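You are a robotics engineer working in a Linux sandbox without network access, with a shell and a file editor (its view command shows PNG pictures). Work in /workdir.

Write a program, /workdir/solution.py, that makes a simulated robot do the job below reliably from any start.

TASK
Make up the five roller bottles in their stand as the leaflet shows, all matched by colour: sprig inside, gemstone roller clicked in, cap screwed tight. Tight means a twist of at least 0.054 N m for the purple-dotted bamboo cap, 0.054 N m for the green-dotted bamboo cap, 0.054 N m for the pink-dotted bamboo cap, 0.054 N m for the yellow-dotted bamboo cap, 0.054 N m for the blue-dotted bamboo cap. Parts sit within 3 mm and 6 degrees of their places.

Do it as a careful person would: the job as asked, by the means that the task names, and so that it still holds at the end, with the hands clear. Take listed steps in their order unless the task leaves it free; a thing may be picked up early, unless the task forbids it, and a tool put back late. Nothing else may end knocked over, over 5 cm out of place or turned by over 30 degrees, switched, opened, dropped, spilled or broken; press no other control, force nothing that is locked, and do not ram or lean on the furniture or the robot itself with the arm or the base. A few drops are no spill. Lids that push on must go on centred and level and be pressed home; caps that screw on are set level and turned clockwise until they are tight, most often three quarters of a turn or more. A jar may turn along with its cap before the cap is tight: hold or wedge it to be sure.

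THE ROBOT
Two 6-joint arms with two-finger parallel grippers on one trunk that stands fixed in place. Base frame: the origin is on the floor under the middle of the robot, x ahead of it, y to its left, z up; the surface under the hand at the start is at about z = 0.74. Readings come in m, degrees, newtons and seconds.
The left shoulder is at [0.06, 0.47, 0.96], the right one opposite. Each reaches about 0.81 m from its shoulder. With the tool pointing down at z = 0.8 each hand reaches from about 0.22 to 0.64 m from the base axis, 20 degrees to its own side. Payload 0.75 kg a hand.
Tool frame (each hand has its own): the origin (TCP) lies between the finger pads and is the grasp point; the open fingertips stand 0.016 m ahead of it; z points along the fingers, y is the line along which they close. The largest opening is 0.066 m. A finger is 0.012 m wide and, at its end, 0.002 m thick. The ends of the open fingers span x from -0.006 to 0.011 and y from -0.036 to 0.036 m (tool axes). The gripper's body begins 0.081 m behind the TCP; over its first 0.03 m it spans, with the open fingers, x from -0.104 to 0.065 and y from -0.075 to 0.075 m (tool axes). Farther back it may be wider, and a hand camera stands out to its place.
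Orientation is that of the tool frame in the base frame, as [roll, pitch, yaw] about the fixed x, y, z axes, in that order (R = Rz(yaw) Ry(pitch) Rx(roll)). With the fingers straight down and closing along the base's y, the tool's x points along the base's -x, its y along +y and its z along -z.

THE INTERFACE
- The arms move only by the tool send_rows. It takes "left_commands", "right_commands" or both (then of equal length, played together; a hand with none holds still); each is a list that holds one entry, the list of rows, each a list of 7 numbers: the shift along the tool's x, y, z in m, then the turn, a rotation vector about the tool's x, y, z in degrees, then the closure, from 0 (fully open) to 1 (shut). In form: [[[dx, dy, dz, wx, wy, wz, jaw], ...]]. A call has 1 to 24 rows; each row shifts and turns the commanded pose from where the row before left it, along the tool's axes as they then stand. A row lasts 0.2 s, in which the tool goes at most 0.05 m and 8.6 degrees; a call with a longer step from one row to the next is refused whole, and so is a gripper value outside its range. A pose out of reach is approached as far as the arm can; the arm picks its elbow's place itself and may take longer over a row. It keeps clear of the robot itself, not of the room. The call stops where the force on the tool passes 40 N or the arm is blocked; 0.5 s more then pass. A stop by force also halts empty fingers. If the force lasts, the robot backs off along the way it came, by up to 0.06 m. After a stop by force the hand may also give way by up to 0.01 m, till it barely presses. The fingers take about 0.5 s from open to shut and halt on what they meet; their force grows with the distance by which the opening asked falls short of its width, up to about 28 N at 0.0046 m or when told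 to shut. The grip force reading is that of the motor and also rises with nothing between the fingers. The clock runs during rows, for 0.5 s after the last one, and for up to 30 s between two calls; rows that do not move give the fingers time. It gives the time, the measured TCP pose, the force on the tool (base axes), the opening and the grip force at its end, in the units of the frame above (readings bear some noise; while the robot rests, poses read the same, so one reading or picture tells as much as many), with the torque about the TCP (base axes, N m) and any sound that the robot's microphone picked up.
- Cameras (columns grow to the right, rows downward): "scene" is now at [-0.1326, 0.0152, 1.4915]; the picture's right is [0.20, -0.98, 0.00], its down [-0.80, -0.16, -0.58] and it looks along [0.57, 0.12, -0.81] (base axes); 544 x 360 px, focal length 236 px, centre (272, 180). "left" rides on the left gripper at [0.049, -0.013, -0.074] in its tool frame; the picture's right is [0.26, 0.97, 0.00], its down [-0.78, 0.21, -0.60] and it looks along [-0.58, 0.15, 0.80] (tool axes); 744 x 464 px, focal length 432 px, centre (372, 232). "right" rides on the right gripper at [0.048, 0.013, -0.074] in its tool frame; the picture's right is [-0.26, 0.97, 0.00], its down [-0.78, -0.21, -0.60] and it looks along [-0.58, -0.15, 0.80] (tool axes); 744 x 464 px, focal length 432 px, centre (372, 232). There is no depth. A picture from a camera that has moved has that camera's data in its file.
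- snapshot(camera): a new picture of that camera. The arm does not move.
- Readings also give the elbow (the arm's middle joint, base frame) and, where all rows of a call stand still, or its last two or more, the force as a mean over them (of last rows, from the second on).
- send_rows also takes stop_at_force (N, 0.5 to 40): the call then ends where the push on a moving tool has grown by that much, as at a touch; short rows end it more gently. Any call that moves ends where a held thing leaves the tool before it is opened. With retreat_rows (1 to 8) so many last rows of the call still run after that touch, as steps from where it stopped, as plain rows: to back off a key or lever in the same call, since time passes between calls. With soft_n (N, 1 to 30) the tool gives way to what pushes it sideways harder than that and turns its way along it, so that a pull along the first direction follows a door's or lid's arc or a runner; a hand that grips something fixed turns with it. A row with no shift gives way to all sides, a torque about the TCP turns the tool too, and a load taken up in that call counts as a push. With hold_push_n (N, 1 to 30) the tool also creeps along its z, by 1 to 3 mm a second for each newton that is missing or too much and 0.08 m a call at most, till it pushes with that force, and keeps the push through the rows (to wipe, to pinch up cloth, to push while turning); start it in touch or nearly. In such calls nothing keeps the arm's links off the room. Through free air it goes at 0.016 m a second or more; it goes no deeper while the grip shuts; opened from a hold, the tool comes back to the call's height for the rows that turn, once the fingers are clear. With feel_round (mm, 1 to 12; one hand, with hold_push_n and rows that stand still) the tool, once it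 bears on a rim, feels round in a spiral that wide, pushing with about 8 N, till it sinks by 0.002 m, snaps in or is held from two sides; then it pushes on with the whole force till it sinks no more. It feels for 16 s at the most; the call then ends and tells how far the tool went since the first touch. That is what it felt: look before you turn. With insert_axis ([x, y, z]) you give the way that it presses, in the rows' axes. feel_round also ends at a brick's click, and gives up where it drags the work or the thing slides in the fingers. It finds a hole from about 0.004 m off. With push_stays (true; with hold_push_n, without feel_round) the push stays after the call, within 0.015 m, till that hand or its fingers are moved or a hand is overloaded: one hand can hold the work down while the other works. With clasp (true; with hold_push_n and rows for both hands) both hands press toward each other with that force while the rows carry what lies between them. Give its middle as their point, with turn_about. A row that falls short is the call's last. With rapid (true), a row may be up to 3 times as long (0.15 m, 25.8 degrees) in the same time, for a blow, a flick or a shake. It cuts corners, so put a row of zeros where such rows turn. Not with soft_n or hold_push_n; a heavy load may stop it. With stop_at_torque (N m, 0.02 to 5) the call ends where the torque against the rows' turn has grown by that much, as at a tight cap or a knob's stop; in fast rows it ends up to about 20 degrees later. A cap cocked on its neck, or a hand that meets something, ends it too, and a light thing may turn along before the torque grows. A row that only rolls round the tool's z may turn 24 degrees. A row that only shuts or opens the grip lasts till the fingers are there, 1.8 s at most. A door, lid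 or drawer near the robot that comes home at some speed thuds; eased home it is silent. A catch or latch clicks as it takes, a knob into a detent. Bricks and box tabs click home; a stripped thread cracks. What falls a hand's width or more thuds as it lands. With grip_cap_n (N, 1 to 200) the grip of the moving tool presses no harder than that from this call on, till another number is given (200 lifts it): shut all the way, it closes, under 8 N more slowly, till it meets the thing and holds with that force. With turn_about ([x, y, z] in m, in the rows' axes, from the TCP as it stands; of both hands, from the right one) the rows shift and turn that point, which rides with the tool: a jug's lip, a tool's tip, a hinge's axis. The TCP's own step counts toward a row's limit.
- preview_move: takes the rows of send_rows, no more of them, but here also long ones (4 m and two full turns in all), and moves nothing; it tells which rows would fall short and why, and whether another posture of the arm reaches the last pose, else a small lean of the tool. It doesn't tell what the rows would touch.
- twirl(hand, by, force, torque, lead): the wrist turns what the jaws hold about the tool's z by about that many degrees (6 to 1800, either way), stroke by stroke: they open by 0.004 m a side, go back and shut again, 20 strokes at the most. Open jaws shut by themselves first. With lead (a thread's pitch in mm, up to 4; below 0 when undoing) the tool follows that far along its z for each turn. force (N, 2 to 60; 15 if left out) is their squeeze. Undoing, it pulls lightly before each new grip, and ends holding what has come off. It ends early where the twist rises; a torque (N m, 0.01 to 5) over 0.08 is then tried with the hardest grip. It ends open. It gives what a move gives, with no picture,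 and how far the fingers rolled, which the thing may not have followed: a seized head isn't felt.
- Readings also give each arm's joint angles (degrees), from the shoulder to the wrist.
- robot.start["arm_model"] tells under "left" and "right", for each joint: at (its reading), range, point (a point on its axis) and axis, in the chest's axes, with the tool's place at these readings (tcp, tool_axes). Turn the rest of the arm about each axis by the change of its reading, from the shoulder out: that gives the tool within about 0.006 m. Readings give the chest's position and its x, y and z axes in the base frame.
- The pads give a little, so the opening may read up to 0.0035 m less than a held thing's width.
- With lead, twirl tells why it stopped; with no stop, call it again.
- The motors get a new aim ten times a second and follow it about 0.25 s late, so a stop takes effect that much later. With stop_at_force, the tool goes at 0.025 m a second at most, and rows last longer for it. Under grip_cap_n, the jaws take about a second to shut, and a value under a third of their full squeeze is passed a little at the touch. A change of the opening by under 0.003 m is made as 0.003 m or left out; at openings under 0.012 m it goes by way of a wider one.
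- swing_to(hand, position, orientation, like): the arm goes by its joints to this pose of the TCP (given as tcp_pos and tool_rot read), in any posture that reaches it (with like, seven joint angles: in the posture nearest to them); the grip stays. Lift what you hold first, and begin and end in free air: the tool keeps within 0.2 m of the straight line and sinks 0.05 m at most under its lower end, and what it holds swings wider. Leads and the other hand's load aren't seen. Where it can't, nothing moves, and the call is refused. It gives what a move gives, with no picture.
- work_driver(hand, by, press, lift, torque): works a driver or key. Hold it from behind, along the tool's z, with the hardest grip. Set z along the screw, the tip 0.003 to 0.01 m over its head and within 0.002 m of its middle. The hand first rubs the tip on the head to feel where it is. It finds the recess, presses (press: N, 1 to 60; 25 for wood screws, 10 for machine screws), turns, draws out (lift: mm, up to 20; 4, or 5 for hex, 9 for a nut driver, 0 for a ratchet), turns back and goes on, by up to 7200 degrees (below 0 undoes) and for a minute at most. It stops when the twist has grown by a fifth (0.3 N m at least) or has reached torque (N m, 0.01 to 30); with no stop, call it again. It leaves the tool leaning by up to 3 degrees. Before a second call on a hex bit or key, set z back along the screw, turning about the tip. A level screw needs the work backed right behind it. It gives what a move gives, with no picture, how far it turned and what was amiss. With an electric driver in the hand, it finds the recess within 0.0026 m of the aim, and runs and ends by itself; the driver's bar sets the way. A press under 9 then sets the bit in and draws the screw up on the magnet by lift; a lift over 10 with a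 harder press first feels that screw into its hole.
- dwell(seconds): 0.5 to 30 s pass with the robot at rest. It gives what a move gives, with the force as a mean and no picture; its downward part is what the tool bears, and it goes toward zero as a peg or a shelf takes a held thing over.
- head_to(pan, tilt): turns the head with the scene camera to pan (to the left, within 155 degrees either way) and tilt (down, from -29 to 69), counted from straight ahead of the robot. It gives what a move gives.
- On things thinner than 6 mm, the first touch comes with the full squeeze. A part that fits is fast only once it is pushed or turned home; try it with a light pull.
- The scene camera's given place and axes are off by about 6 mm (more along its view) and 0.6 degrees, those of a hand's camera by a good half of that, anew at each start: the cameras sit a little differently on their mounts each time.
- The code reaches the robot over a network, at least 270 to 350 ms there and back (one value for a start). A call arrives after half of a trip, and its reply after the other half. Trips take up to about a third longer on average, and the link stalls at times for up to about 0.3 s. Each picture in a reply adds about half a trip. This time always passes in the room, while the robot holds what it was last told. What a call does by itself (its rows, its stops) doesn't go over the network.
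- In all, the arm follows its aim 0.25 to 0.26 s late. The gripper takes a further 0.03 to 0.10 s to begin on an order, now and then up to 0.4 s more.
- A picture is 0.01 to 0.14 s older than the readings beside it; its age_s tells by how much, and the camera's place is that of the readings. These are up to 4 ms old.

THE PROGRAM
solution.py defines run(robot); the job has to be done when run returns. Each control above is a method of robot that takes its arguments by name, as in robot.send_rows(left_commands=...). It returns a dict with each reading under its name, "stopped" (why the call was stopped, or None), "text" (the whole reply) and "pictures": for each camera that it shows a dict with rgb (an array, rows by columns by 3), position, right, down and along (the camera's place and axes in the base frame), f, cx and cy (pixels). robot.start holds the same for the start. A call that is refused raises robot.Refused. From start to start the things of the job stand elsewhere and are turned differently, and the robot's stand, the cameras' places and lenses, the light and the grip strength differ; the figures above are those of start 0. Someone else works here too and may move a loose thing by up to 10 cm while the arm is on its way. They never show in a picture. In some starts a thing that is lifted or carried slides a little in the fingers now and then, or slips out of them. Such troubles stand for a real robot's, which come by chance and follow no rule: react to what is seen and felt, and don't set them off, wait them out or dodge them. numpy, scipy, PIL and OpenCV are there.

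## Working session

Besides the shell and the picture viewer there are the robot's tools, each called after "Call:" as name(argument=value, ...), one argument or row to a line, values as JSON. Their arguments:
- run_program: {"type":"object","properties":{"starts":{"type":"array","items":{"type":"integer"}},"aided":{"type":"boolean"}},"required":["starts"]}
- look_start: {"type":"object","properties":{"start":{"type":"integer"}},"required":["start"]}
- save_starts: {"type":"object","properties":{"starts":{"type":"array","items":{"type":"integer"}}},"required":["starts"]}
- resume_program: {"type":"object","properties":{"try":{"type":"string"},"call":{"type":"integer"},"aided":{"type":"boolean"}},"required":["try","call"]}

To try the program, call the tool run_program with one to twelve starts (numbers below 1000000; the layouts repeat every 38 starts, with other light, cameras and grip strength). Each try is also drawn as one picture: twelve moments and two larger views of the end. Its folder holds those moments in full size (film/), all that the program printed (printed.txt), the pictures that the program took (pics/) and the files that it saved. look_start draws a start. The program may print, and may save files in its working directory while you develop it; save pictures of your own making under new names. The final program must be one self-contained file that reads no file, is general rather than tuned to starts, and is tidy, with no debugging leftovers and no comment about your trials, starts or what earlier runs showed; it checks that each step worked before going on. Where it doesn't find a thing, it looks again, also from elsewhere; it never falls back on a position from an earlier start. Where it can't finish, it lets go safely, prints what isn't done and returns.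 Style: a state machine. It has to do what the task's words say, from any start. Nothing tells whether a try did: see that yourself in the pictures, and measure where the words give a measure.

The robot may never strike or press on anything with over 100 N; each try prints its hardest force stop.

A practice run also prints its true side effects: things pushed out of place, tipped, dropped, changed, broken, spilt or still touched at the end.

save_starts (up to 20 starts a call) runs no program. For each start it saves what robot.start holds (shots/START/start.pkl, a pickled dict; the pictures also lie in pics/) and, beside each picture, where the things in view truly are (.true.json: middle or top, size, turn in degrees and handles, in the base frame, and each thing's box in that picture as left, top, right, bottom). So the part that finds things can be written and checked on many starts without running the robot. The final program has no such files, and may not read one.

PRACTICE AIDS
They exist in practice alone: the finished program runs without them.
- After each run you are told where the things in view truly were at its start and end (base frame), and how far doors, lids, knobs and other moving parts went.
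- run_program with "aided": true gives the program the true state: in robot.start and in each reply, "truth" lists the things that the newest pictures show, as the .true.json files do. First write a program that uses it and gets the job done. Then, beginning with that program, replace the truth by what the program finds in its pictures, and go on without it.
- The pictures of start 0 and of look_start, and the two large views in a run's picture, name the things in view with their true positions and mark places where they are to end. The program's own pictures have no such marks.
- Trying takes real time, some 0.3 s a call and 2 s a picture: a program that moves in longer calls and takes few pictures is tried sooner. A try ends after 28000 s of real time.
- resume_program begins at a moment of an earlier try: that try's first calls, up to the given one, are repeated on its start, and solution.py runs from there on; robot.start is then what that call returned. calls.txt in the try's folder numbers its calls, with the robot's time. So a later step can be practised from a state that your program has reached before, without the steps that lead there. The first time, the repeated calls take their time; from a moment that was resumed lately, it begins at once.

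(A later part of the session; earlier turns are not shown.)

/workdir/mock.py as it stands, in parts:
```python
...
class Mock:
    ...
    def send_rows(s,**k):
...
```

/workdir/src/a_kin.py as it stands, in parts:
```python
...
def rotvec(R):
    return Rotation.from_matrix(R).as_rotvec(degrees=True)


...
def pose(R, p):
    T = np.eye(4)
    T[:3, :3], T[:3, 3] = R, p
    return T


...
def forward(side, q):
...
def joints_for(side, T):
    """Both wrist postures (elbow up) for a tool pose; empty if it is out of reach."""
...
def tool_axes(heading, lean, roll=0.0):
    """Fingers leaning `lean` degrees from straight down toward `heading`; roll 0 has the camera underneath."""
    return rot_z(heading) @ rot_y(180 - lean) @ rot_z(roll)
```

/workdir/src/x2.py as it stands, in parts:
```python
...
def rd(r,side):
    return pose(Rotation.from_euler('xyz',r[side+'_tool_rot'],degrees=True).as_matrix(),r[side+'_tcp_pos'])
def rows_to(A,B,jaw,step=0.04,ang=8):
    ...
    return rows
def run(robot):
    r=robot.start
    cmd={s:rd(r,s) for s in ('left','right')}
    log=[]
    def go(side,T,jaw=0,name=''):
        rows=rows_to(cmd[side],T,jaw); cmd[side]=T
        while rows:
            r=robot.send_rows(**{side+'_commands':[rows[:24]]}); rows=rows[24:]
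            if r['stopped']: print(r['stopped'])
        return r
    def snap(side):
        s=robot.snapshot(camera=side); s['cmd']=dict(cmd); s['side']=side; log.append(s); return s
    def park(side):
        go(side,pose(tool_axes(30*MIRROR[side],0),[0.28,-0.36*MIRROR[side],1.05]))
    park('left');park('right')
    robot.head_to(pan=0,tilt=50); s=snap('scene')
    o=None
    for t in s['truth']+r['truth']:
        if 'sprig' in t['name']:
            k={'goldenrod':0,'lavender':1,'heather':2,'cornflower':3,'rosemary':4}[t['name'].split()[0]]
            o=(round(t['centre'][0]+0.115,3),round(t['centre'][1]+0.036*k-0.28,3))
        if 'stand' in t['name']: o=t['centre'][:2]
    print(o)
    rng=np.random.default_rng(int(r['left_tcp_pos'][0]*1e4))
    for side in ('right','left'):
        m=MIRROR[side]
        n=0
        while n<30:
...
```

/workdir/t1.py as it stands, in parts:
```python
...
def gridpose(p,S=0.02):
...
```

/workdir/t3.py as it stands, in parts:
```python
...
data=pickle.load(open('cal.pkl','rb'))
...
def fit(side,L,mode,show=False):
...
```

```bash
cd /workdir; python3 - <<'E'
s=open('src/x2.py').read()
head=s[:s.index('def run(robot)')]
open('src/x3.py','w').write(head+'''
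def run(robot):
    r=robot.start
    cmd={s:rd(r,s) for s in ('left','right')}
    log=[]
    def go(T,extra=0):
        rows={s:rows_to(cmd[s],T[s],0) for s in T}; cmd.update(T)
        n=max(len(v) for v in rows.values())+extra
        for s in rows: rows[s]+=[[0]*7]*(n-len(rows[s]))
        r=robot.send_rows(**{s+'_commands':[rows[s]] for s in rows})
        log.append((dict(cmd),r,time.time())); return r
    T0={'left':pose(tool_axes(-35,30),[0.5,0.15,0.93]),'right':pose(tool_axes(30,0),[0.36,-0.25,0.88])}
    q0={s:joints_for(s,T0[s])[0] for s in T0}
    go(T0)
    for i in range(3): go(T0)
    seq=list(np.arange(0,2.01,0.2))+list(np.arange(2,-2.01,-0.2))+list(np.arange(-2,0.01,0.2))
    for a in seq: go({s:forward(s,q0[s]+a) for s in T0})
    for a in [3,0,0,-3,0,0,3,-2,1.5,-1,0.5,0]: go({s:forward(s,q0[s]+a) for s in T0},3)
    pickle.dump((q0,log),open('log.pkl','wb'))
''')
E
cat src/a_kin.py src/x3.py > solution.py; python3 mock.py 0
```

```text
calls 59
```

Call:
run_program(
  starts=[1],
  aided=true,
)

```text
start 1: the program ran to its end; ended at 70 s after 59 calls; force stops 0; side effects: none; picture: runs/007_start1/film.png
truly, at the start (base frame, m): lavender roller bottle middle [0.362, 0.292, 0.793], turned -107.0 degrees; lavender sprig middle [0.3, 0.229, 0.78], turned -90.0 degrees; rosemary roller bottle middle [0.484, 0.263, 0.793], turned -27.0 degrees; heather roller bottle middle [0.512, 0.149, 0.793], turned 118.0 degrees; heather sprig middle [0.3, 0.193, 0.78], turned -90.0 degrees; goldenrod roller bottle middle [0.354, 0.139, 0.793], turned -102.0 degrees; goldenrod sprig middle [0.3, 0.265, 0.78], turned -90.0 degrees; cornflower roller bottle middle [0.484, 0.219, 0.793], turned 97.0 degrees; amethyst roller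 ball middle [0.554, -0.202, 0.747], turned -60.0 degrees; purple-dotted bamboo cap middle [0.509, -0.189, 0.76], turned 44.0 degrees; jade roller ball middle [0.423, -0.32, 0.756], turned -34.0 degrees; green-dotted bamboo cap middle [0.443, -0.28, 0.761], turned -109.0 degrees; pink-dotted bamboo cap middle [0.339, -0.28, 0.761], turned -48.0 degrees; citrine roller ball middle [0.291, -0.389, 0.747], turned -141.0 degrees; yellow-dotted bamboo cap middle [0.434, -0.223, 0.761], turned 74.0 degrees; lapis roller ball middle [0.473, -0.33, 0.756], turned -50.0 degrees
truly, at the end (base frame, m): lavender roller bottle middle [0.362, 0.292, 0.793], turned -107.0 degrees; lavender sprig middle [0.3, 0.229, 0.78], turned -90.0 degrees; rosemary roller bottle middle [0.484, 0.263, 0.793], turned -27.0 degrees; heather roller bottle middle [0.512, 0.149, 0.793], turned 118.0 degrees; heather sprig middle [0.3, 0.193, 0.78], turned -90.0 degrees; goldenrod roller bottle middle [0.354, 0.139, 0.793], turned -102.0 degrees; goldenrod sprig middle [0.3, 0.265, 0.78], turned -90.0 degrees; cornflower roller bottle middle [0.484, 0.219, 0.793], turned 97.0 degrees; amethyst roller ball middle [0.554, -0.202, 0.747], turned -60.0 degrees; purple-dotted bamboo cap middle [0.509, -0.189, 0.76], turned 44.0 degrees; jade roller ball middle [0.423, -0.32, 0.756], turned -34.0 degrees; green-dotted bamboo cap middle [0.443, -0.28, 0.761], turned -109.0 degrees; pink-dotted bamboo cap middle [0.339, -0.28, 0.761], turned -48.0 degrees; yellow-dotted bamboo cap middle [0.434, -0.223, 0.761], turned 74.0 degrees; blue-dotted bamboo cap middle [0.384, -0.163, 0.761], turned -171.0 degrees; roller bottle leaflet middle [0.681, 0.046, 0.873], turned -88.0 degrees
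```

```bash
cd /workdir; cat > t4.py <<'E'
import sys,pickle,glob;sys.path.insert(0,'src')
from a_kin import *
np.set_printoptions(precision=2,suppress=True,linewidth=170,floatmode='fixed')
def rd(r,side):
    return pose(Rotation.from_euler('xyz',r[side+'_tool_rot'],degrees=True).as_matrix(),r[side+'_tcp_pos'])
q0,log=pickle.load(open(sorted(glob.glob('runs/*_start1/log.pkl'))[-1],'rb'))
print(q0,log[-1][2]-log[0][2],len(log))
for c,r,t in log:
    print(r['clock'],'%.1f'%(joints_for('left',c['left'])[0]-q0['left'])[0],*[joints_for(s,rd(r,s))[0]-q0[s] for s in q0],r['right_ft_force'])
E
python3 t4.py
```

```text
{'left': array([36.26, 21.76, 90.47, -1.03, 37.77,  1.90]), 'right': array([ 36.25,  11.76, 110.88,  -0.00,  57.37,   6.25])} 32.52785897254944 59
1.9 0.0 [-0.20 -0.57  0.04  0.08  0.43 -0.15] [-0.31 -0.57 -0.18  0.16  0.13 -0.40] [0.7, 0.2, 0.9]
2.9 0.0 [-0.21 -0.52  0.06  0.25  0.26 -0.30] [-0.30 -0.55 -0.10  0.15 -0.07 -0.49] [-0.1, 0.2, 1.3]
3.9 0.0 [-0.22 -0.52  0.10  0.26  0.22 -0.32] [-0.31 -0.55 -0.05  0.15 -0.12 -0.49] [-0.4, 0.5, 0.9]
4.9 0.0 [-0.23 -0.48  0.06  0.27  0.31 -0.33] [-0.32 -0.50 -0.08  0.16 -0.04 -0.51] [-0.2, 1.3, 1.7]
5.9 0.0 [-0.21 -0.47  0.10  0.25  0.26 -0.30] [-0.31 -0.50 -0.05  0.16 -0.06 -0.50] [-0.1, 0.0, 1.1]
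6.9 0.2 [-0.10 -0.15  0.08  0.43  0.35 -0.25] [-0.17 -0.33  0.07  0.20 -0.06 -0.38] [0.3, -0.8, 0.1]
7.9 0.4 [ 0.20 -0.15  0.56  0.60  0.17 -0.04] [ 0.08 -0.02  0.10  0.39  0.19 -0.23] [1.3, 0.5, 0.9]
8.9 0.6 [ 0.30  0.05  0.70  1.04  0.42 -0.11] [0.29 0.19 0.27 0.73 0.47 0.30] [-0.7, -1.3, 0.1]
9.9 0.8 [0.56 0.21 0.91 1.11 0.35 0.33] [0.45 0.47 0.32 0.95 0.82 0.45] [-1.2, -1.5, 0.1]
10.9 1.0 [0.82 0.74 0.80 1.18 1.31 0.72] [0.63 0.49 0.61 1.25 0.88 0.57] [0.4, 0.0, 1.7]
11.9 1.2 [0.95 0.81 0.86 1.45 1.67 0.82] [0.63 0.73 0.67 1.57 1.06 0.50] [-0.5, -0.7, 0.8]
12.9 1.4 [1.14 0.94 0.81 1.74 1.77 0.87] [1.14 1.08 0.76 1.52 1.62 1.05] [-0.6, -0.4, 0.5]
13.9 1.6 [1.25 1.14 1.28 2.25 1.66 1.12] [1.37 1.23 0.90 1.74 1.80 1.36] [1.2, -0.3, 0.8]
15.0 1.8 [1.81 1.31 1.48 1.91 1.89 1.73] [1.44 1.26 1.44 1.98 1.81 1.40] [0.2, 0.0, 0.8]
16.3 2.0 [1.84 1.59 1.76 2.40 1.99 1.69] [1.83 1.40 1.75 2.23 1.82 1.76] [0.2, -0.2, 0.7]
17.3 2.0 [1.89 1.63 1.74 2.29 2.07 1.73] [1.83 1.44 1.73 2.25 1.91 1.75] [1.2, -0.8, 0.9]
18.3 1.8 [1.89 1.62 1.79 2.29 2.04 1.72] [1.80 1.43 1.79 2.25 1.96 1.61] [1.0, 0.2, -0.2]
19.3 1.6 [1.79 1.62 1.77 2.17 2.08 1.55] [1.57 1.48 1.73 1.96 1.91 1.33] [-0.4, -0.1, -0.2]
20.3 1.4 [1.51 1.67 1.61 2.01 1.90 1.40] [1.45 1.48 1.54 1.76 1.73 1.22] [-1.4, -0.8, -0.4]
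21.3 1.2 [1.40 1.65 1.58 1.77 1.48 1.19] [1.26 1.49 1.11 1.51 1.57 0.96] [-0.2, -0.3, 0.2]
22.3 1.0 [1.14 1.69 1.48 1.46 1.46 1.20] [1.14 1.41 0.84 1.30 1.43 0.85] [-0.5, -0.6, -0.3]
23.3 0.8 [0.96 1.68 1.24 1.23 1.23 0.57] [1.10 1.45 0.69 1.19 0.86 0.86] [1.0, 1.7, -1.4]
24.3 0.6 [0.80 1.59 1.34 1.38 0.63 0.20] [0.81 1.27 0.66 1.02 0.78 0.76] [1.3, 0.6, -1.6]
25.3 0.4 [0.49 1.61 0.90 1.26 0.65 0.01] [0.69 1.23 0.62 0.84 0.68 0.34] [0.9, 0.4, -1.4]
26.3 0.2 [ 0.24  1.60  0.33  1.16  0.74 -0.23] [0.53 1.14 0.28 0.65 0.63 0.28] [0.2, 0.3, -1.0]
27.3 0.0 [ 0.11  1.28  0.28  0.79  0.02 -0.34] [ 0.25  0.59  0.20  0.34 -0.02  0.06] [2.6, 1.9, -1.3]
28.3 -0.2 [-0.04  1.25 -0.01  0.31  0.05 -0.53] [ 0.09  0.41  0.15  0.05 -0.16 -0.14] [1.0, 0.5, -1.3]
29.3 -0.4 [-0.36  0.85 -0.18  0.31  0.22 -0.90] [-0.05  0.34  0.11 -0.09 -0.24 -0.20] [0.5, 1.1, -1.7]
30.3 -0.6 [-0.64  0.52 -0.32  0.28 -0.00 -1.21] [-0.54  0.25 -0.23 -0.07 -0.62 -0.70] [0.0, 0.8, -1.4]
31.3 -0.8 [-0.93  0.38 -0.45  0.27 -0.14 -1.54] [-0.60 -0.04 -0.29 -0.50 -0.94 -0.92] [1.0, 0.0, -0.8]
32.3 -1.0 [-1.00  0.21 -0.54  0.09 -0.68 -1.70] [-0.91 -0.05 -0.61 -0.52 -0.91 -1.12] [0.3, 1.0, -1.4]
33.3 -1.2 [-1.02  0.18 -1.19 -0.53 -0.42 -1.74] [-1.00 -0.25 -0.86 -0.93 -1.03 -1.19] [0.6, 1.3, -0.6]
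34.3 -1.4 [-1.18 -0.07 -1.56 -0.96 -0.69 -1.43] [-1.26 -0.47 -0.97 -1.00 -1.60 -1.40] [1.1, 0.3, -0.4]
35.4 -1.6 [-1.46 -0.41 -1.51 -1.00 -0.92 -1.96] [-1.52 -0.53 -1.36 -1.00 -1.45 -1.76] [-0.2, 0.8, -1.3]
36.4 -1.8 [-1.88 -0.39 -1.71 -0.76 -0.97 -2.67] [-1.63 -0.85 -1.37 -1.38 -1.81 -2.15] [1.2, 0.8, -1.2]
37.4 -2.0 [-1.91 -0.80 -1.69 -1.26 -1.69 -2.50] [-1.70 -1.09 -1.62 -1.76 -1.81 -2.12] [0.7, 0.7, -1.7]
38.4 -2.0 [-1.88 -0.85 -1.68 -1.45 -1.76 -2.31] [-1.71 -1.12 -1.63 -1.77 -1.86 -2.12] [0.6, 0.4, -2.4]
39.6 -1.8 [-1.95 -0.86 -1.75 -0.89 -1.76 -2.65] [-1.71 -1.13 -1.68 -1.78 -1.91 -2.01] [1.9, 1.3, -1.9]
40.6 -1.6 [-1.90 -0.90 -1.81 -1.31 -1.35 -1.96] [-1.68 -1.19 -1.60 -1.43 -1.54 -1.69] [0.2, 0.8, -1.1]
41.6 -1.4 [-1.72 -0.94 -1.79 -1.24 -1.32 -1.78] [-1.67 -1.17 -1.66 -1.08 -1.42 -1.67] [0.1, 0.5, -0.5]
42.6 -1.2 [-1.35 -0.97 -1.37 -0.98 -1.28 -1.20] [-1.33 -1.22 -1.41 -1.11 -1.51 -1.32] [0.5, 1.0, 0.7]
43.6 -1.0 [-1.04 -1.02 -1.27 -0.94 -1.22 -0.97] [-1.29 -1.19 -1.30 -0.72 -1.27 -1.30] [1.2, -0.1, 0.2]
44.6 -0.8 [-1.02 -0.98 -1.25 -0.29 -0.78 -1.32] [-0.95 -1.11 -1.32 -0.68 -0.63 -0.88] [-0.1, -0.5, 1.2]
45.6 -0.6 [-0.69 -0.91 -1.25 -0.35 -0.15 -0.75] [-0.75 -0.87 -1.11 -0.51 -0.39 -0.58] [-0.6, -0.9, 0.9]
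46.6 -0.4 [-0.61 -0.90 -0.84 -0.18 -0.16 -0.56] [-0.42 -0.87 -0.64 -0.49 -0.56 -0.26] [-1.2, 0.1, 1.0]
47.8 -0.2 [-0.26 -0.38 -0.75  0.29  0.42 -0.72] [-0.32 -0.54 -0.45 -0.30 -0.49 -0.26] [0.2, 0.3, 2.1]
48.8 0.0 [-0.26 -0.21 -0.62  0.52  0.22 -0.64] [-0.27 -0.43 -0.29 -0.01 -0.28 -0.26] [0.5, -0.3, 0.2]
50.6 3.0 [3.03 2.87 1.93 3.02 3.54 2.65] [2.80 2.77 2.15 2.74 3.01 2.84] [-0.6, -0.2, 1.5]
52.4 0.0 [ 0.08  1.81 -0.32  0.50  0.40 -0.13] [ 0.13  1.53 -0.10  0.29 -0.15  0.07] [0.3, 1.0, -2.4]
54.0 0.0 [ 0.07  1.77 -0.52  0.50  0.44 -0.14] [ 0.12  1.50 -0.15  0.28 -0.17  0.07] [0.3, 0.7, -1.3]
55.8 -3.0 [-2.81 -1.29 -3.04 -2.70 -2.80 -3.04] [-2.71 -1.52 -3.25 -2.75 -2.94 -2.93] [0.6, 0.4, -1.1]
57.6 0.0 [-0.18 -0.19 -0.21  0.62 -0.31 -0.82] [-0.17  0.52 -1.03 -0.13 -0.48 -0.10] [0.5, -0.2, 0.5]
59.2 0.0 [-0.17 -0.13 -0.20  0.61 -0.28 -0.80] [-0.16  0.56 -1.02 -0.11 -0.43 -0.10] [0.2, 0.1, 1.5]
61.0 3.0 [3.13 3.02 2.46 3.31 2.71 2.96] [3.00 3.36 1.84 2.80 2.82 3.01] [-0.2, 0.0, 0.8]
63.0 -2.0 [-1.79 -0.49 -2.22 -1.30 -1.15 -2.14] [-1.92 -0.93 -1.71 -1.65 -2.18 -2.28] [1.0, 0.8, -0.8]
65.0 1.5 [1.30 0.93 0.84 1.94 1.94 0.68] [1.71 1.02 1.47 1.49 1.28 1.51] [-0.2, -0.1, -0.1]
66.8 -1.0 [-1.30  0.15 -0.66 -0.24 -0.30 -1.44] [-0.89  0.16 -1.05 -0.53 -0.78 -1.00] [1.3, 0.7, -0.7]
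68.4 0.5 [ 0.53  0.30 -0.05  0.68  0.64  0.02] [0.53 0.44 0.08 0.58 0.23 0.22] [-0.2, 0.1, 1.4]
70.0 0.0 [ 0.31  0.40 -0.39  0.52  0.78 -0.22] [ 0.31  0.44  0.08  0.29 -0.15  0.15] [-0.4, -0.8, -0.1]
```

```bash
cd /workdir; cat >> t4.py <<'E'
print()
for c,r,t in log[:48]:
    print(r['clock'],*[np.r_[(rd(r,s)[:3,3]-c[s][:3,3])*1000,rotvec(rd(r,s)[:3,:3]@c[s][:3,:3].T)] for s in q0])
E
python3 t4.py | tail -46 | head -34
```

```text
3.9 [ 0.20  1.80  3.90 -0.19 -0.11  0.05] [ 2.10 -0.40  3.80  0.52 -0.51  0.10]
4.9 [ 0.10  1.90  3.60 -0.13 -0.03  0.05] [ 2.00 -0.50  3.60  0.47 -0.42  0.10]
5.9 [ 0.00  1.80  3.30 -0.13 -0.03  0.05] [ 1.90 -0.50  3.50  0.47 -0.42  0.10]
6.9 [ 1.66  1.75  3.76 -0.17 -0.25 -0.00] [ 3.43 -0.49  3.97  0.54 -0.74  0.21]
7.9 [ 1.04  1.06  4.50 -0.34 -0.51 -0.10] [ 3.86  0.25  4.00  0.56 -0.75  0.31]
8.9 [ 1.44  1.26  4.81 -0.43 -0.46 -0.15] [ 3.50  0.61  4.01  0.61 -0.63 -0.08]
9.9 [ 1.96  0.52  5.61 -0.61 -0.71 -0.05] [ 3.85  0.70  4.10  0.58 -0.55 -0.08]
10.9 [ 1.01  0.85  3.17 -0.12 -0.10  0.00] [ 3.91  1.00  4.85  0.80 -0.68 -0.08]
11.9 [ 1.58  0.96  5.12 -0.21 -0.17  0.01] [ 5.28  0.83  5.17  0.97 -0.72 -0.09]
12.9 [ 2.87 -0.16  7.44 -0.48 -0.50 -0.09] [ 3.85  1.38  4.67  0.55 -0.52  0.03]
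13.9 [ 2.68  0.19  6.24 -0.75 -0.34  0.19] [ 4.13  1.96  5.14  0.64 -0.60 -0.07]
15.0 [ 1.32 -1.49  6.41 -0.50 -0.53 -0.03] [ 3.62  0.65  4.78  0.69 -0.60 -0.07]
16.3 [ 1.77 -0.69  5.25 -0.59 -0.38  0.04] [ 2.81  1.77  4.59  0.80 -0.68 -0.07]
17.3 [ 1.47 -0.69  4.85 -0.46 -0.35 -0.01] [ 2.61  1.67  4.49  0.75 -0.60 -0.07]
18.3 [-1.58 -1.19  1.41 -0.29  0.29  0.05] [-0.68  1.15  2.38  0.44  0.06 -0.08]
19.3 [-3.82 -0.91 -1.86  0.02  0.83 -0.00] [-1.87 -0.34  0.34  0.06  0.44  0.03]
20.3 [-3.83 -0.06 -4.56  0.16  1.12  0.15] [-2.55 -0.22 -0.93 -0.08  0.62  0.03]
21.3 [-4.52 -0.44 -6.98  0.27  1.19  0.04] [-1.72  0.33 -1.33 -0.13  0.61  0.13]
22.3 [ -5.09   0.95 -10.13   0.58   1.60   0.23] [-1.99  0.70 -1.85 -0.21  0.70  0.13]
23.3 [ -5.04   0.72 -11.69   0.83   1.57  -0.19] [-2.25  2.10 -3.60 -0.11  0.67  0.02]
24.3 [ -5.96   0.06 -13.99   0.64   1.72  -0.23] [-3.20  0.81 -4.49 -0.28  0.94 -0.19]
25.3 [ -5.06   0.46 -15.00   0.69   1.94  -0.08] [-4.84  0.35 -6.20 -0.50  1.29  0.11]
26.3 [ -4.14   0.05 -14.94   0.69   2.07  -0.03] [-4.77  0.71 -6.33 -0.57  1.39  0.00]
27.3 [ -3.50  -0.80 -14.00   0.49   1.61  -0.09] [-3.20  0.90 -4.70 -0.23  0.79 -0.00]
28.3 [ -3.63  -0.57 -15.48   0.87   1.71  -0.25] [-4.12  0.21 -5.49 -0.42  0.93  0.09]
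29.3 [ -4.04   0.63 -14.49   0.91   1.94  -0.19] [-5.72 -0.26 -7.12 -0.62  1.29 -0.02]
30.3 [ -3.82   1.00 -13.62   0.76   1.92  -0.14] [-3.92 -0.41 -7.27 -0.34  1.24 -0.12]
31.3 [ -3.98   1.64 -14.87   0.78   2.14  -0.09] [-4.30 -0.33 -7.35 -0.45  1.07  0.17]
32.3 [ -4.21   0.26 -15.34   0.63   2.00  -0.20] [-4.38 -0.63 -8.15 -0.50  1.40 -0.04]
33.3 [ -4.02  -0.95 -14.94   0.99   1.98  -0.38] [-4.34 -0.50 -7.99 -0.65  1.33  0.05]
34.3 [ -3.00  -1.59 -13.15   0.76   1.76  -0.07] [-3.69 -0.05 -8.25 -0.38  1.15 -0.06]
35.4 [ -3.55  -0.65 -13.49   0.83   1.82  -0.21] [-3.93  0.02 -8.44 -0.42  1.48 -0.06]
36.4 [ -3.18   0.66 -16.05   0.93   2.21  -0.26] [-4.35 -0.09 -8.55 -0.50  1.32  0.32]
37.4 [ -3.27  -0.66 -14.52   0.69   1.75  -0.24] [-4.76  0.03 -8.19 -0.68  1.34  0.29]
```

```bash
cd /workdir; cat > t5.py <<'E'
from t3 import *
# residuals expressed at the point the camera looks at, and at the TCP
for k,L in data.items():
    side=k[1]
    e,Q,G=fit(side,L,['off'])
    out=[]
    for l,r in zip(L,e):
        w=np.radians(r[:3]/4);t=r[3:]
        tcp=(l['M'][:3,3]-l['C'][:3,3])*1000
        a=l['T'][:3,2];hit=a*(l['T'][2,3]-0.749)/-a[2]*1000
        out.append(np.r_[t+np.cross(w,tcp),t+np.cross(w,hit)])
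    out=np.array(out);print('   tcp',out[:,:3].std(0),'hit',out[:,3:].std(0))
    if k[0]==0 and side=='right':
        for l,r,o,g in zip(L,e,out,G): print(l['q'].round(0),r[:3]/4,r[3:],o[:3],g[3:])
E
python3 t5.py
```

```text
left ['off'] rms rot [0.09 0.11 0.05] pos [0.65 0.4  0.34] med [0.2  0.27 0.1  0.32 0.27 0.19]
   tcp [0.5  0.29 0.28] hit [0.19 0.17 0.23]
right ['off'] rms rot [0.16 0.15 0.05] pos [0.65 0.52 0.74] med [0.2  0.3  0.14 0.44 0.28 0.28]
   tcp [0.47 0.38 0.54] hit [0.19 0.28 0.35]
[47. 35. 59. -0. 94. -4.] [-0.   -0.01  0.01] [-0.04 -0.16 -0.05] [-0.02 -0.16 -0.05] [ 0.   -0.04  0.  ]
[58. 26. 80.  0. 71.  0.] [-0.   -0.06 -0.04] [-0.24  0.06 -0.29] [-0.14  0.03 -0.24] [0.   0.08 0.  ]
[ 42.   1. 108.  -1.  66.   8.] [-0.04 -0.13 -0.04] [-0.56  0.34 -0.18] [-0.39  0.25 -0.08] [0.01 0.1  0.  ]
[ 38.  15. 101.   2.  71.  15.] [-0.12 -0.09 -0.1 ] [-0.73  0.55 -0.06] [-0.6   0.31 -0.  ] [-0.01 -0.03  0.  ]
[ 54.  43.  55.   6.  77. -48.] [ 0.02 -0.11 -0.11] [-0.69  0.08 -0.31] [-0.45  0.1  -0.28] [-0.09  0.08 -0.  ]
[ 54.  12. 102.  -0.  67. -15.] [-0.04  0.15 -0.  ] [0.92 0.34 0.41] [0.73 0.29 0.3 ] [-0.01  0.03 -0.  ]
[ 36.  39.  62.  -6.  97. -70.] [-0.06  0.06  0.05] [ 0.25 -0.05  0.1 ] [ 0.14 -0.15  0.09] [ 0.02 -0.16  0.01]
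[53. 46. 38.  2. 98. 14.] [-0.03 -0.04 -0.03] [-0.04  0.41 -0.11] [ 0.02  0.34 -0.09] [-0.01  0.02  0.  ]
[ 40.  16.  95.   2.  89. -27.] [0.01 0.06 0.01] [ 0.13 -0.27  0.4 ] [ 0.05 -0.26  0.39] [-0.04 -0.16  0.01]
[ 37.  -8. 124.   9.  47. -26.] [-0.02  0.02  0.07] [0.39 0.2  0.15] [0.31 0.25 0.12] [-0.07  0.21 -0.  ]
[ 57.   8. 100.  -3.  63.  -9.] [0.08 0.06 0.04] [ 0.44 -0.27 -0.36] [ 0.34 -0.16 -0.34] [ 0.02  0.14 -0.  ]
[52. 44. 41.  0. 96. 27.] [-0.05  0.07  0.05] [0.34 0.06 0.13] [0.25 0.04 0.07] [ 0.02  0.03 -0.  ]
[ 47.  36.  63.  -0.  80. -16.] [-0.05 -0.09 -0.05] [-0.36  0.31 -0.  ] [-0.21  0.21  0.02] [-0.01  0.06 -0.  ]
[ 28.  11.  96.   8.  68. -60.] [0.08 0.03 0.1 ] [ 0.45 -0.34 -0.29] [ 0.31 -0.22 -0.22] [-0.1   0.07 -0.  ]
[ 50.  10. 111.  -9.  69.  23.] [0.16 0.16 0.02] [ 0.87 -1.    0.27] [ 0.66 -0.78  0.12] [ 0.09 -0.07 -0.01]
[ 40.   2. 123. -16.  44.  13.] [-0.09 -0.27 -0.03] [-0.93  0.29 -0.36] [-0.64  0.16 -0.08] [ 0.09  0.13 -0.01]
[ 37.  21.  81.   6. 102. -11.] [-0.02 -0.04  0.05] [-0.34 -0.06  0.09] [-0.29 -0.07  0.09] [-0.06 -0.19  0.01]
[ 61.  35.  62.   5. 101.  62.] [0.08 0.14 0.02] [ 0.69 -0.52  0.53] [ 0.51 -0.4   0.41] [-0.01 -0.15 -0.01]
[ 49.   9. 111.  -2.  41.  -9.] [ 0.04 -0.13 -0.09] [-0.64  0.17 -0.43] [-0.43  0.13 -0.27] [ 0.    0.22 -0.  ]
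[  36.   20.   97.   19.   48. -107.] [-0.09  0.09  0.01] [0.07 0.28 0.48] [-0.02  0.19  0.39] [-0.16  0.12 -0.01]
[  30.   23.   84.    1.   61. -119.] [-0.02  0.13  0.03] [ 0.58  0.15 -0.28] [ 0.39  0.11 -0.25] [-0.04  0.09 -0.01]
[61. 35. 66.  6. 61. 74.] [-0.06  0.01  0.  ] [ 0.39  0.39 -0.09] [ 0.37  0.31 -0.1 ] [-0.01  0.19  0.01]
[ 49.  47.  46.  -1.  69. 142.] [ 0.02 -0.04  0.01] [-0.35 -0.2   0.32] [-0.29 -0.17  0.31] [0.03 0.15 0.01]
[ 41.  15.  96.  -8.  49. 133.] [ 0.07 -0.23  0.04] [-1.04 -0.53  0.12] [-0.7  -0.42  0.14] [0.09 0.16 0.01]
[ 45.  17.  95. -11.  48. -93.] [ 0.04 -0.   -0.04] [-0.09 -0.29 -0.08] [-0.05 -0.23 -0.05] [ 0.04  0.19 -0.01]
[  49.   31.   85.   27.   21. -126.] [ 0.72  0.35 -0.01] [ 1.33 -1.46 -3.67] [ 1.07 -0.91 -2.61] [-0.12  0.32 -0.03]
[  55.   14.  110.  -25.   17. -105.] [-0.3  -0.44 -0.06] [-1.67  1.56  0.73] [-1.05  1.19  0.4 ] [ 0.03  0.32 -0.02]
[  45.   31.   70.    3.   66. -159.] [-0.02  0.02 -0.  ] [-0.22  0.07 -0.15] [-0.25  0.05 -0.13] [-0.04  0.09 -0.01]
[ 35.  14. 107.   1.  26. 133.] [0.07 0.07 0.08] [ 0.44 -0.19  0.49] [ 0.35 -0.06  0.45] [0.02 0.29 0.02]
left ['off'] rms rot [0.08 0.11 0.04] pos [0.52 0.28 0.33] med [0.14 0.17 0.08 0.25 0.17 0.19]
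   tcp [0.42 0.22 0.26] hit [0.33 0.29 0.32]
right ['off'] rms rot [0.06 0.08 0.03] pos [0.42 0.26 0.2 ] med [0.14 0.22 0.08 0.27 0.15 0.11]
   tcp [0.32 0.2  0.17] hit [0.13 0.13 0.22]
left ['off'] rms rot [0.07 0.09 0.06] pos [0.5  0.34 0.44] med [0.16 0.25 0.17 0.3  0.2  0.23]
   tcp [0.4  0.28 0.38] hit [0.3  0.31 0.3 ]
right ['off'] rms rot [0.06 0.08 0.04] pos [0.44 0.37 0.26] med [0.16 0.16 0.11 0.24 0.25 0.22]
   tcp [0.34 0.29 0.23] hit [0.2  0.17 0.2 ]
```

```bash
cd /workdir; cat > t6.py <<'E'
from t1 import *
np.set_printoptions(precision=3,suppress=True,linewidth=170)
# intrinsics check: per-picture pose free, shared f, k1, cx, cy
for s in (0,10,33):
  o,log=pickle.load(open(f'runs/006_start{s}/log.pkl','rb'))
  for side in('left','right'):
    A=np.zeros((4,4));b=np.zeros(4)
    for l in log:
        if l['side']!=side: continue
        p=l['pictures'][side];g=gridpose(p)
        if g is None or g[2]<0.85: continue
        R,c,_,_,_,_,d,r,n=g
        ok=np.abs(r)<1;d=d[ok];n=n[ok]
        N=np.cross(d,np.c_[-n[:,1],n[:,0],0*n[:,0]]);W=N@R.T;k=1-(np.abs(W[:,1])<np.abs(W[:,0])).astype(int)
        D=d@R.T;idx=np.arange(len(D));line=np.round((c[k]+c[2]*D[idx,k]/-D[:,2])/.02)*.02
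        Np=np.zeros((len(D),3));Np[idx,k]=c[2];Np[:,2]=line-c[k]
        nc=Np@R;sc=p['f']/np.linalg.norm(nc[:,:2],axis=1);r=(Np*D).sum(1)*sc
        J=np.zeros((len(D),10));J[:,:3]=np.cross(D,Np);J[idx,3+k]=-D[:,2];J[:,5]=D[idx,k]
        rad=(nc[:,:2]*d[:,:2]).sum(1);J[:,6]=rad;J[:,7]=rad*(d[:,:2]**2).sum(1);J[:,8:10]=nc[:,:2]/p['f'];J*=sc[:,None]
        H=J.T@J;g_=J.T@r;Hi=np.linalg.inv(H[:6,:6])
        A+=H[6:,6:]-H[6:,:6]@Hi@H[:6,6:];b+=g_[6:]-H[6:,:6]@Hi@g_[:6]
    print(s,side,p['f'],-np.linalg.solve(A,b)*[100,100,1,1],np.sqrt(np.diag(np.linalg.inv(A)))*[100,100,1,1])
E
python3 t6.py; python3 -c "
import pickle
print([(pickle.load(open(f'shots/{s}/start.pkl','rb'))['pictures']['left']['f'],pickle.load(open(f'shots/{s}/start.pkl','rb'))['pictures']['scene']['f']) for s in range(38)])"
```

```text
0 left 431.7 [ 0.003  0.029 -0.245  0.134] [0.055 0.017 0.08  0.16 ]
0 right 431.7 [-0.079 -0.061  0.137  0.003] [0.053 0.019 0.08  0.174]
10 left 431.7 [ 0.105  0.018 -0.375 -0.126] [0.052 0.02  0.085 0.149]
10 right 431.7 [ 0.084 -0.001  0.313 -0.08 ] [0.048 0.019 0.082 0.16 ]
33 left 431.7 [ 0.282  0.039 -0.581  0.603] [0.064 0.026 0.113 0.211]
33 right 431.7 [-0.131 -0.113  0.21  -0.184] [0.06  0.019 0.072 0.175]
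[(431.7, 235.7), (431.7, 223.2), (431.7, 255.4), (431.7, 211.4), (431.7, 207.0), (431.7, 224.6), (431.7, 219.8), (431.7, 245.0), (431.7, 207.7), (431.7, 210.2), (431.7, 269.1), (431.7, 217.5), (431.7, 209.9), (431.7, 274.4), (431.7, 233.0), (431.7, 216.2), (431.7, 264.3), (431.7, 278.9), (431.7, 220.5), (431.7, 210.4), (431.7, 208.6), (431.7, 207.3), (431.7, 225.8), (431.7, 204.2), (431.7, 248.5), (431.7, 248.1), (431.7, 238.3), (431.7, 277.4), (431.7, 213.8), (431.7, 218.1), (431.7, 212.1), (431.7, 270.6), (431.7, 275.4), (431.7, 267.0), (431.7, 239.2), (431.7, 222.8), (431.7, 221.8), (431.7, 247.2)]
```

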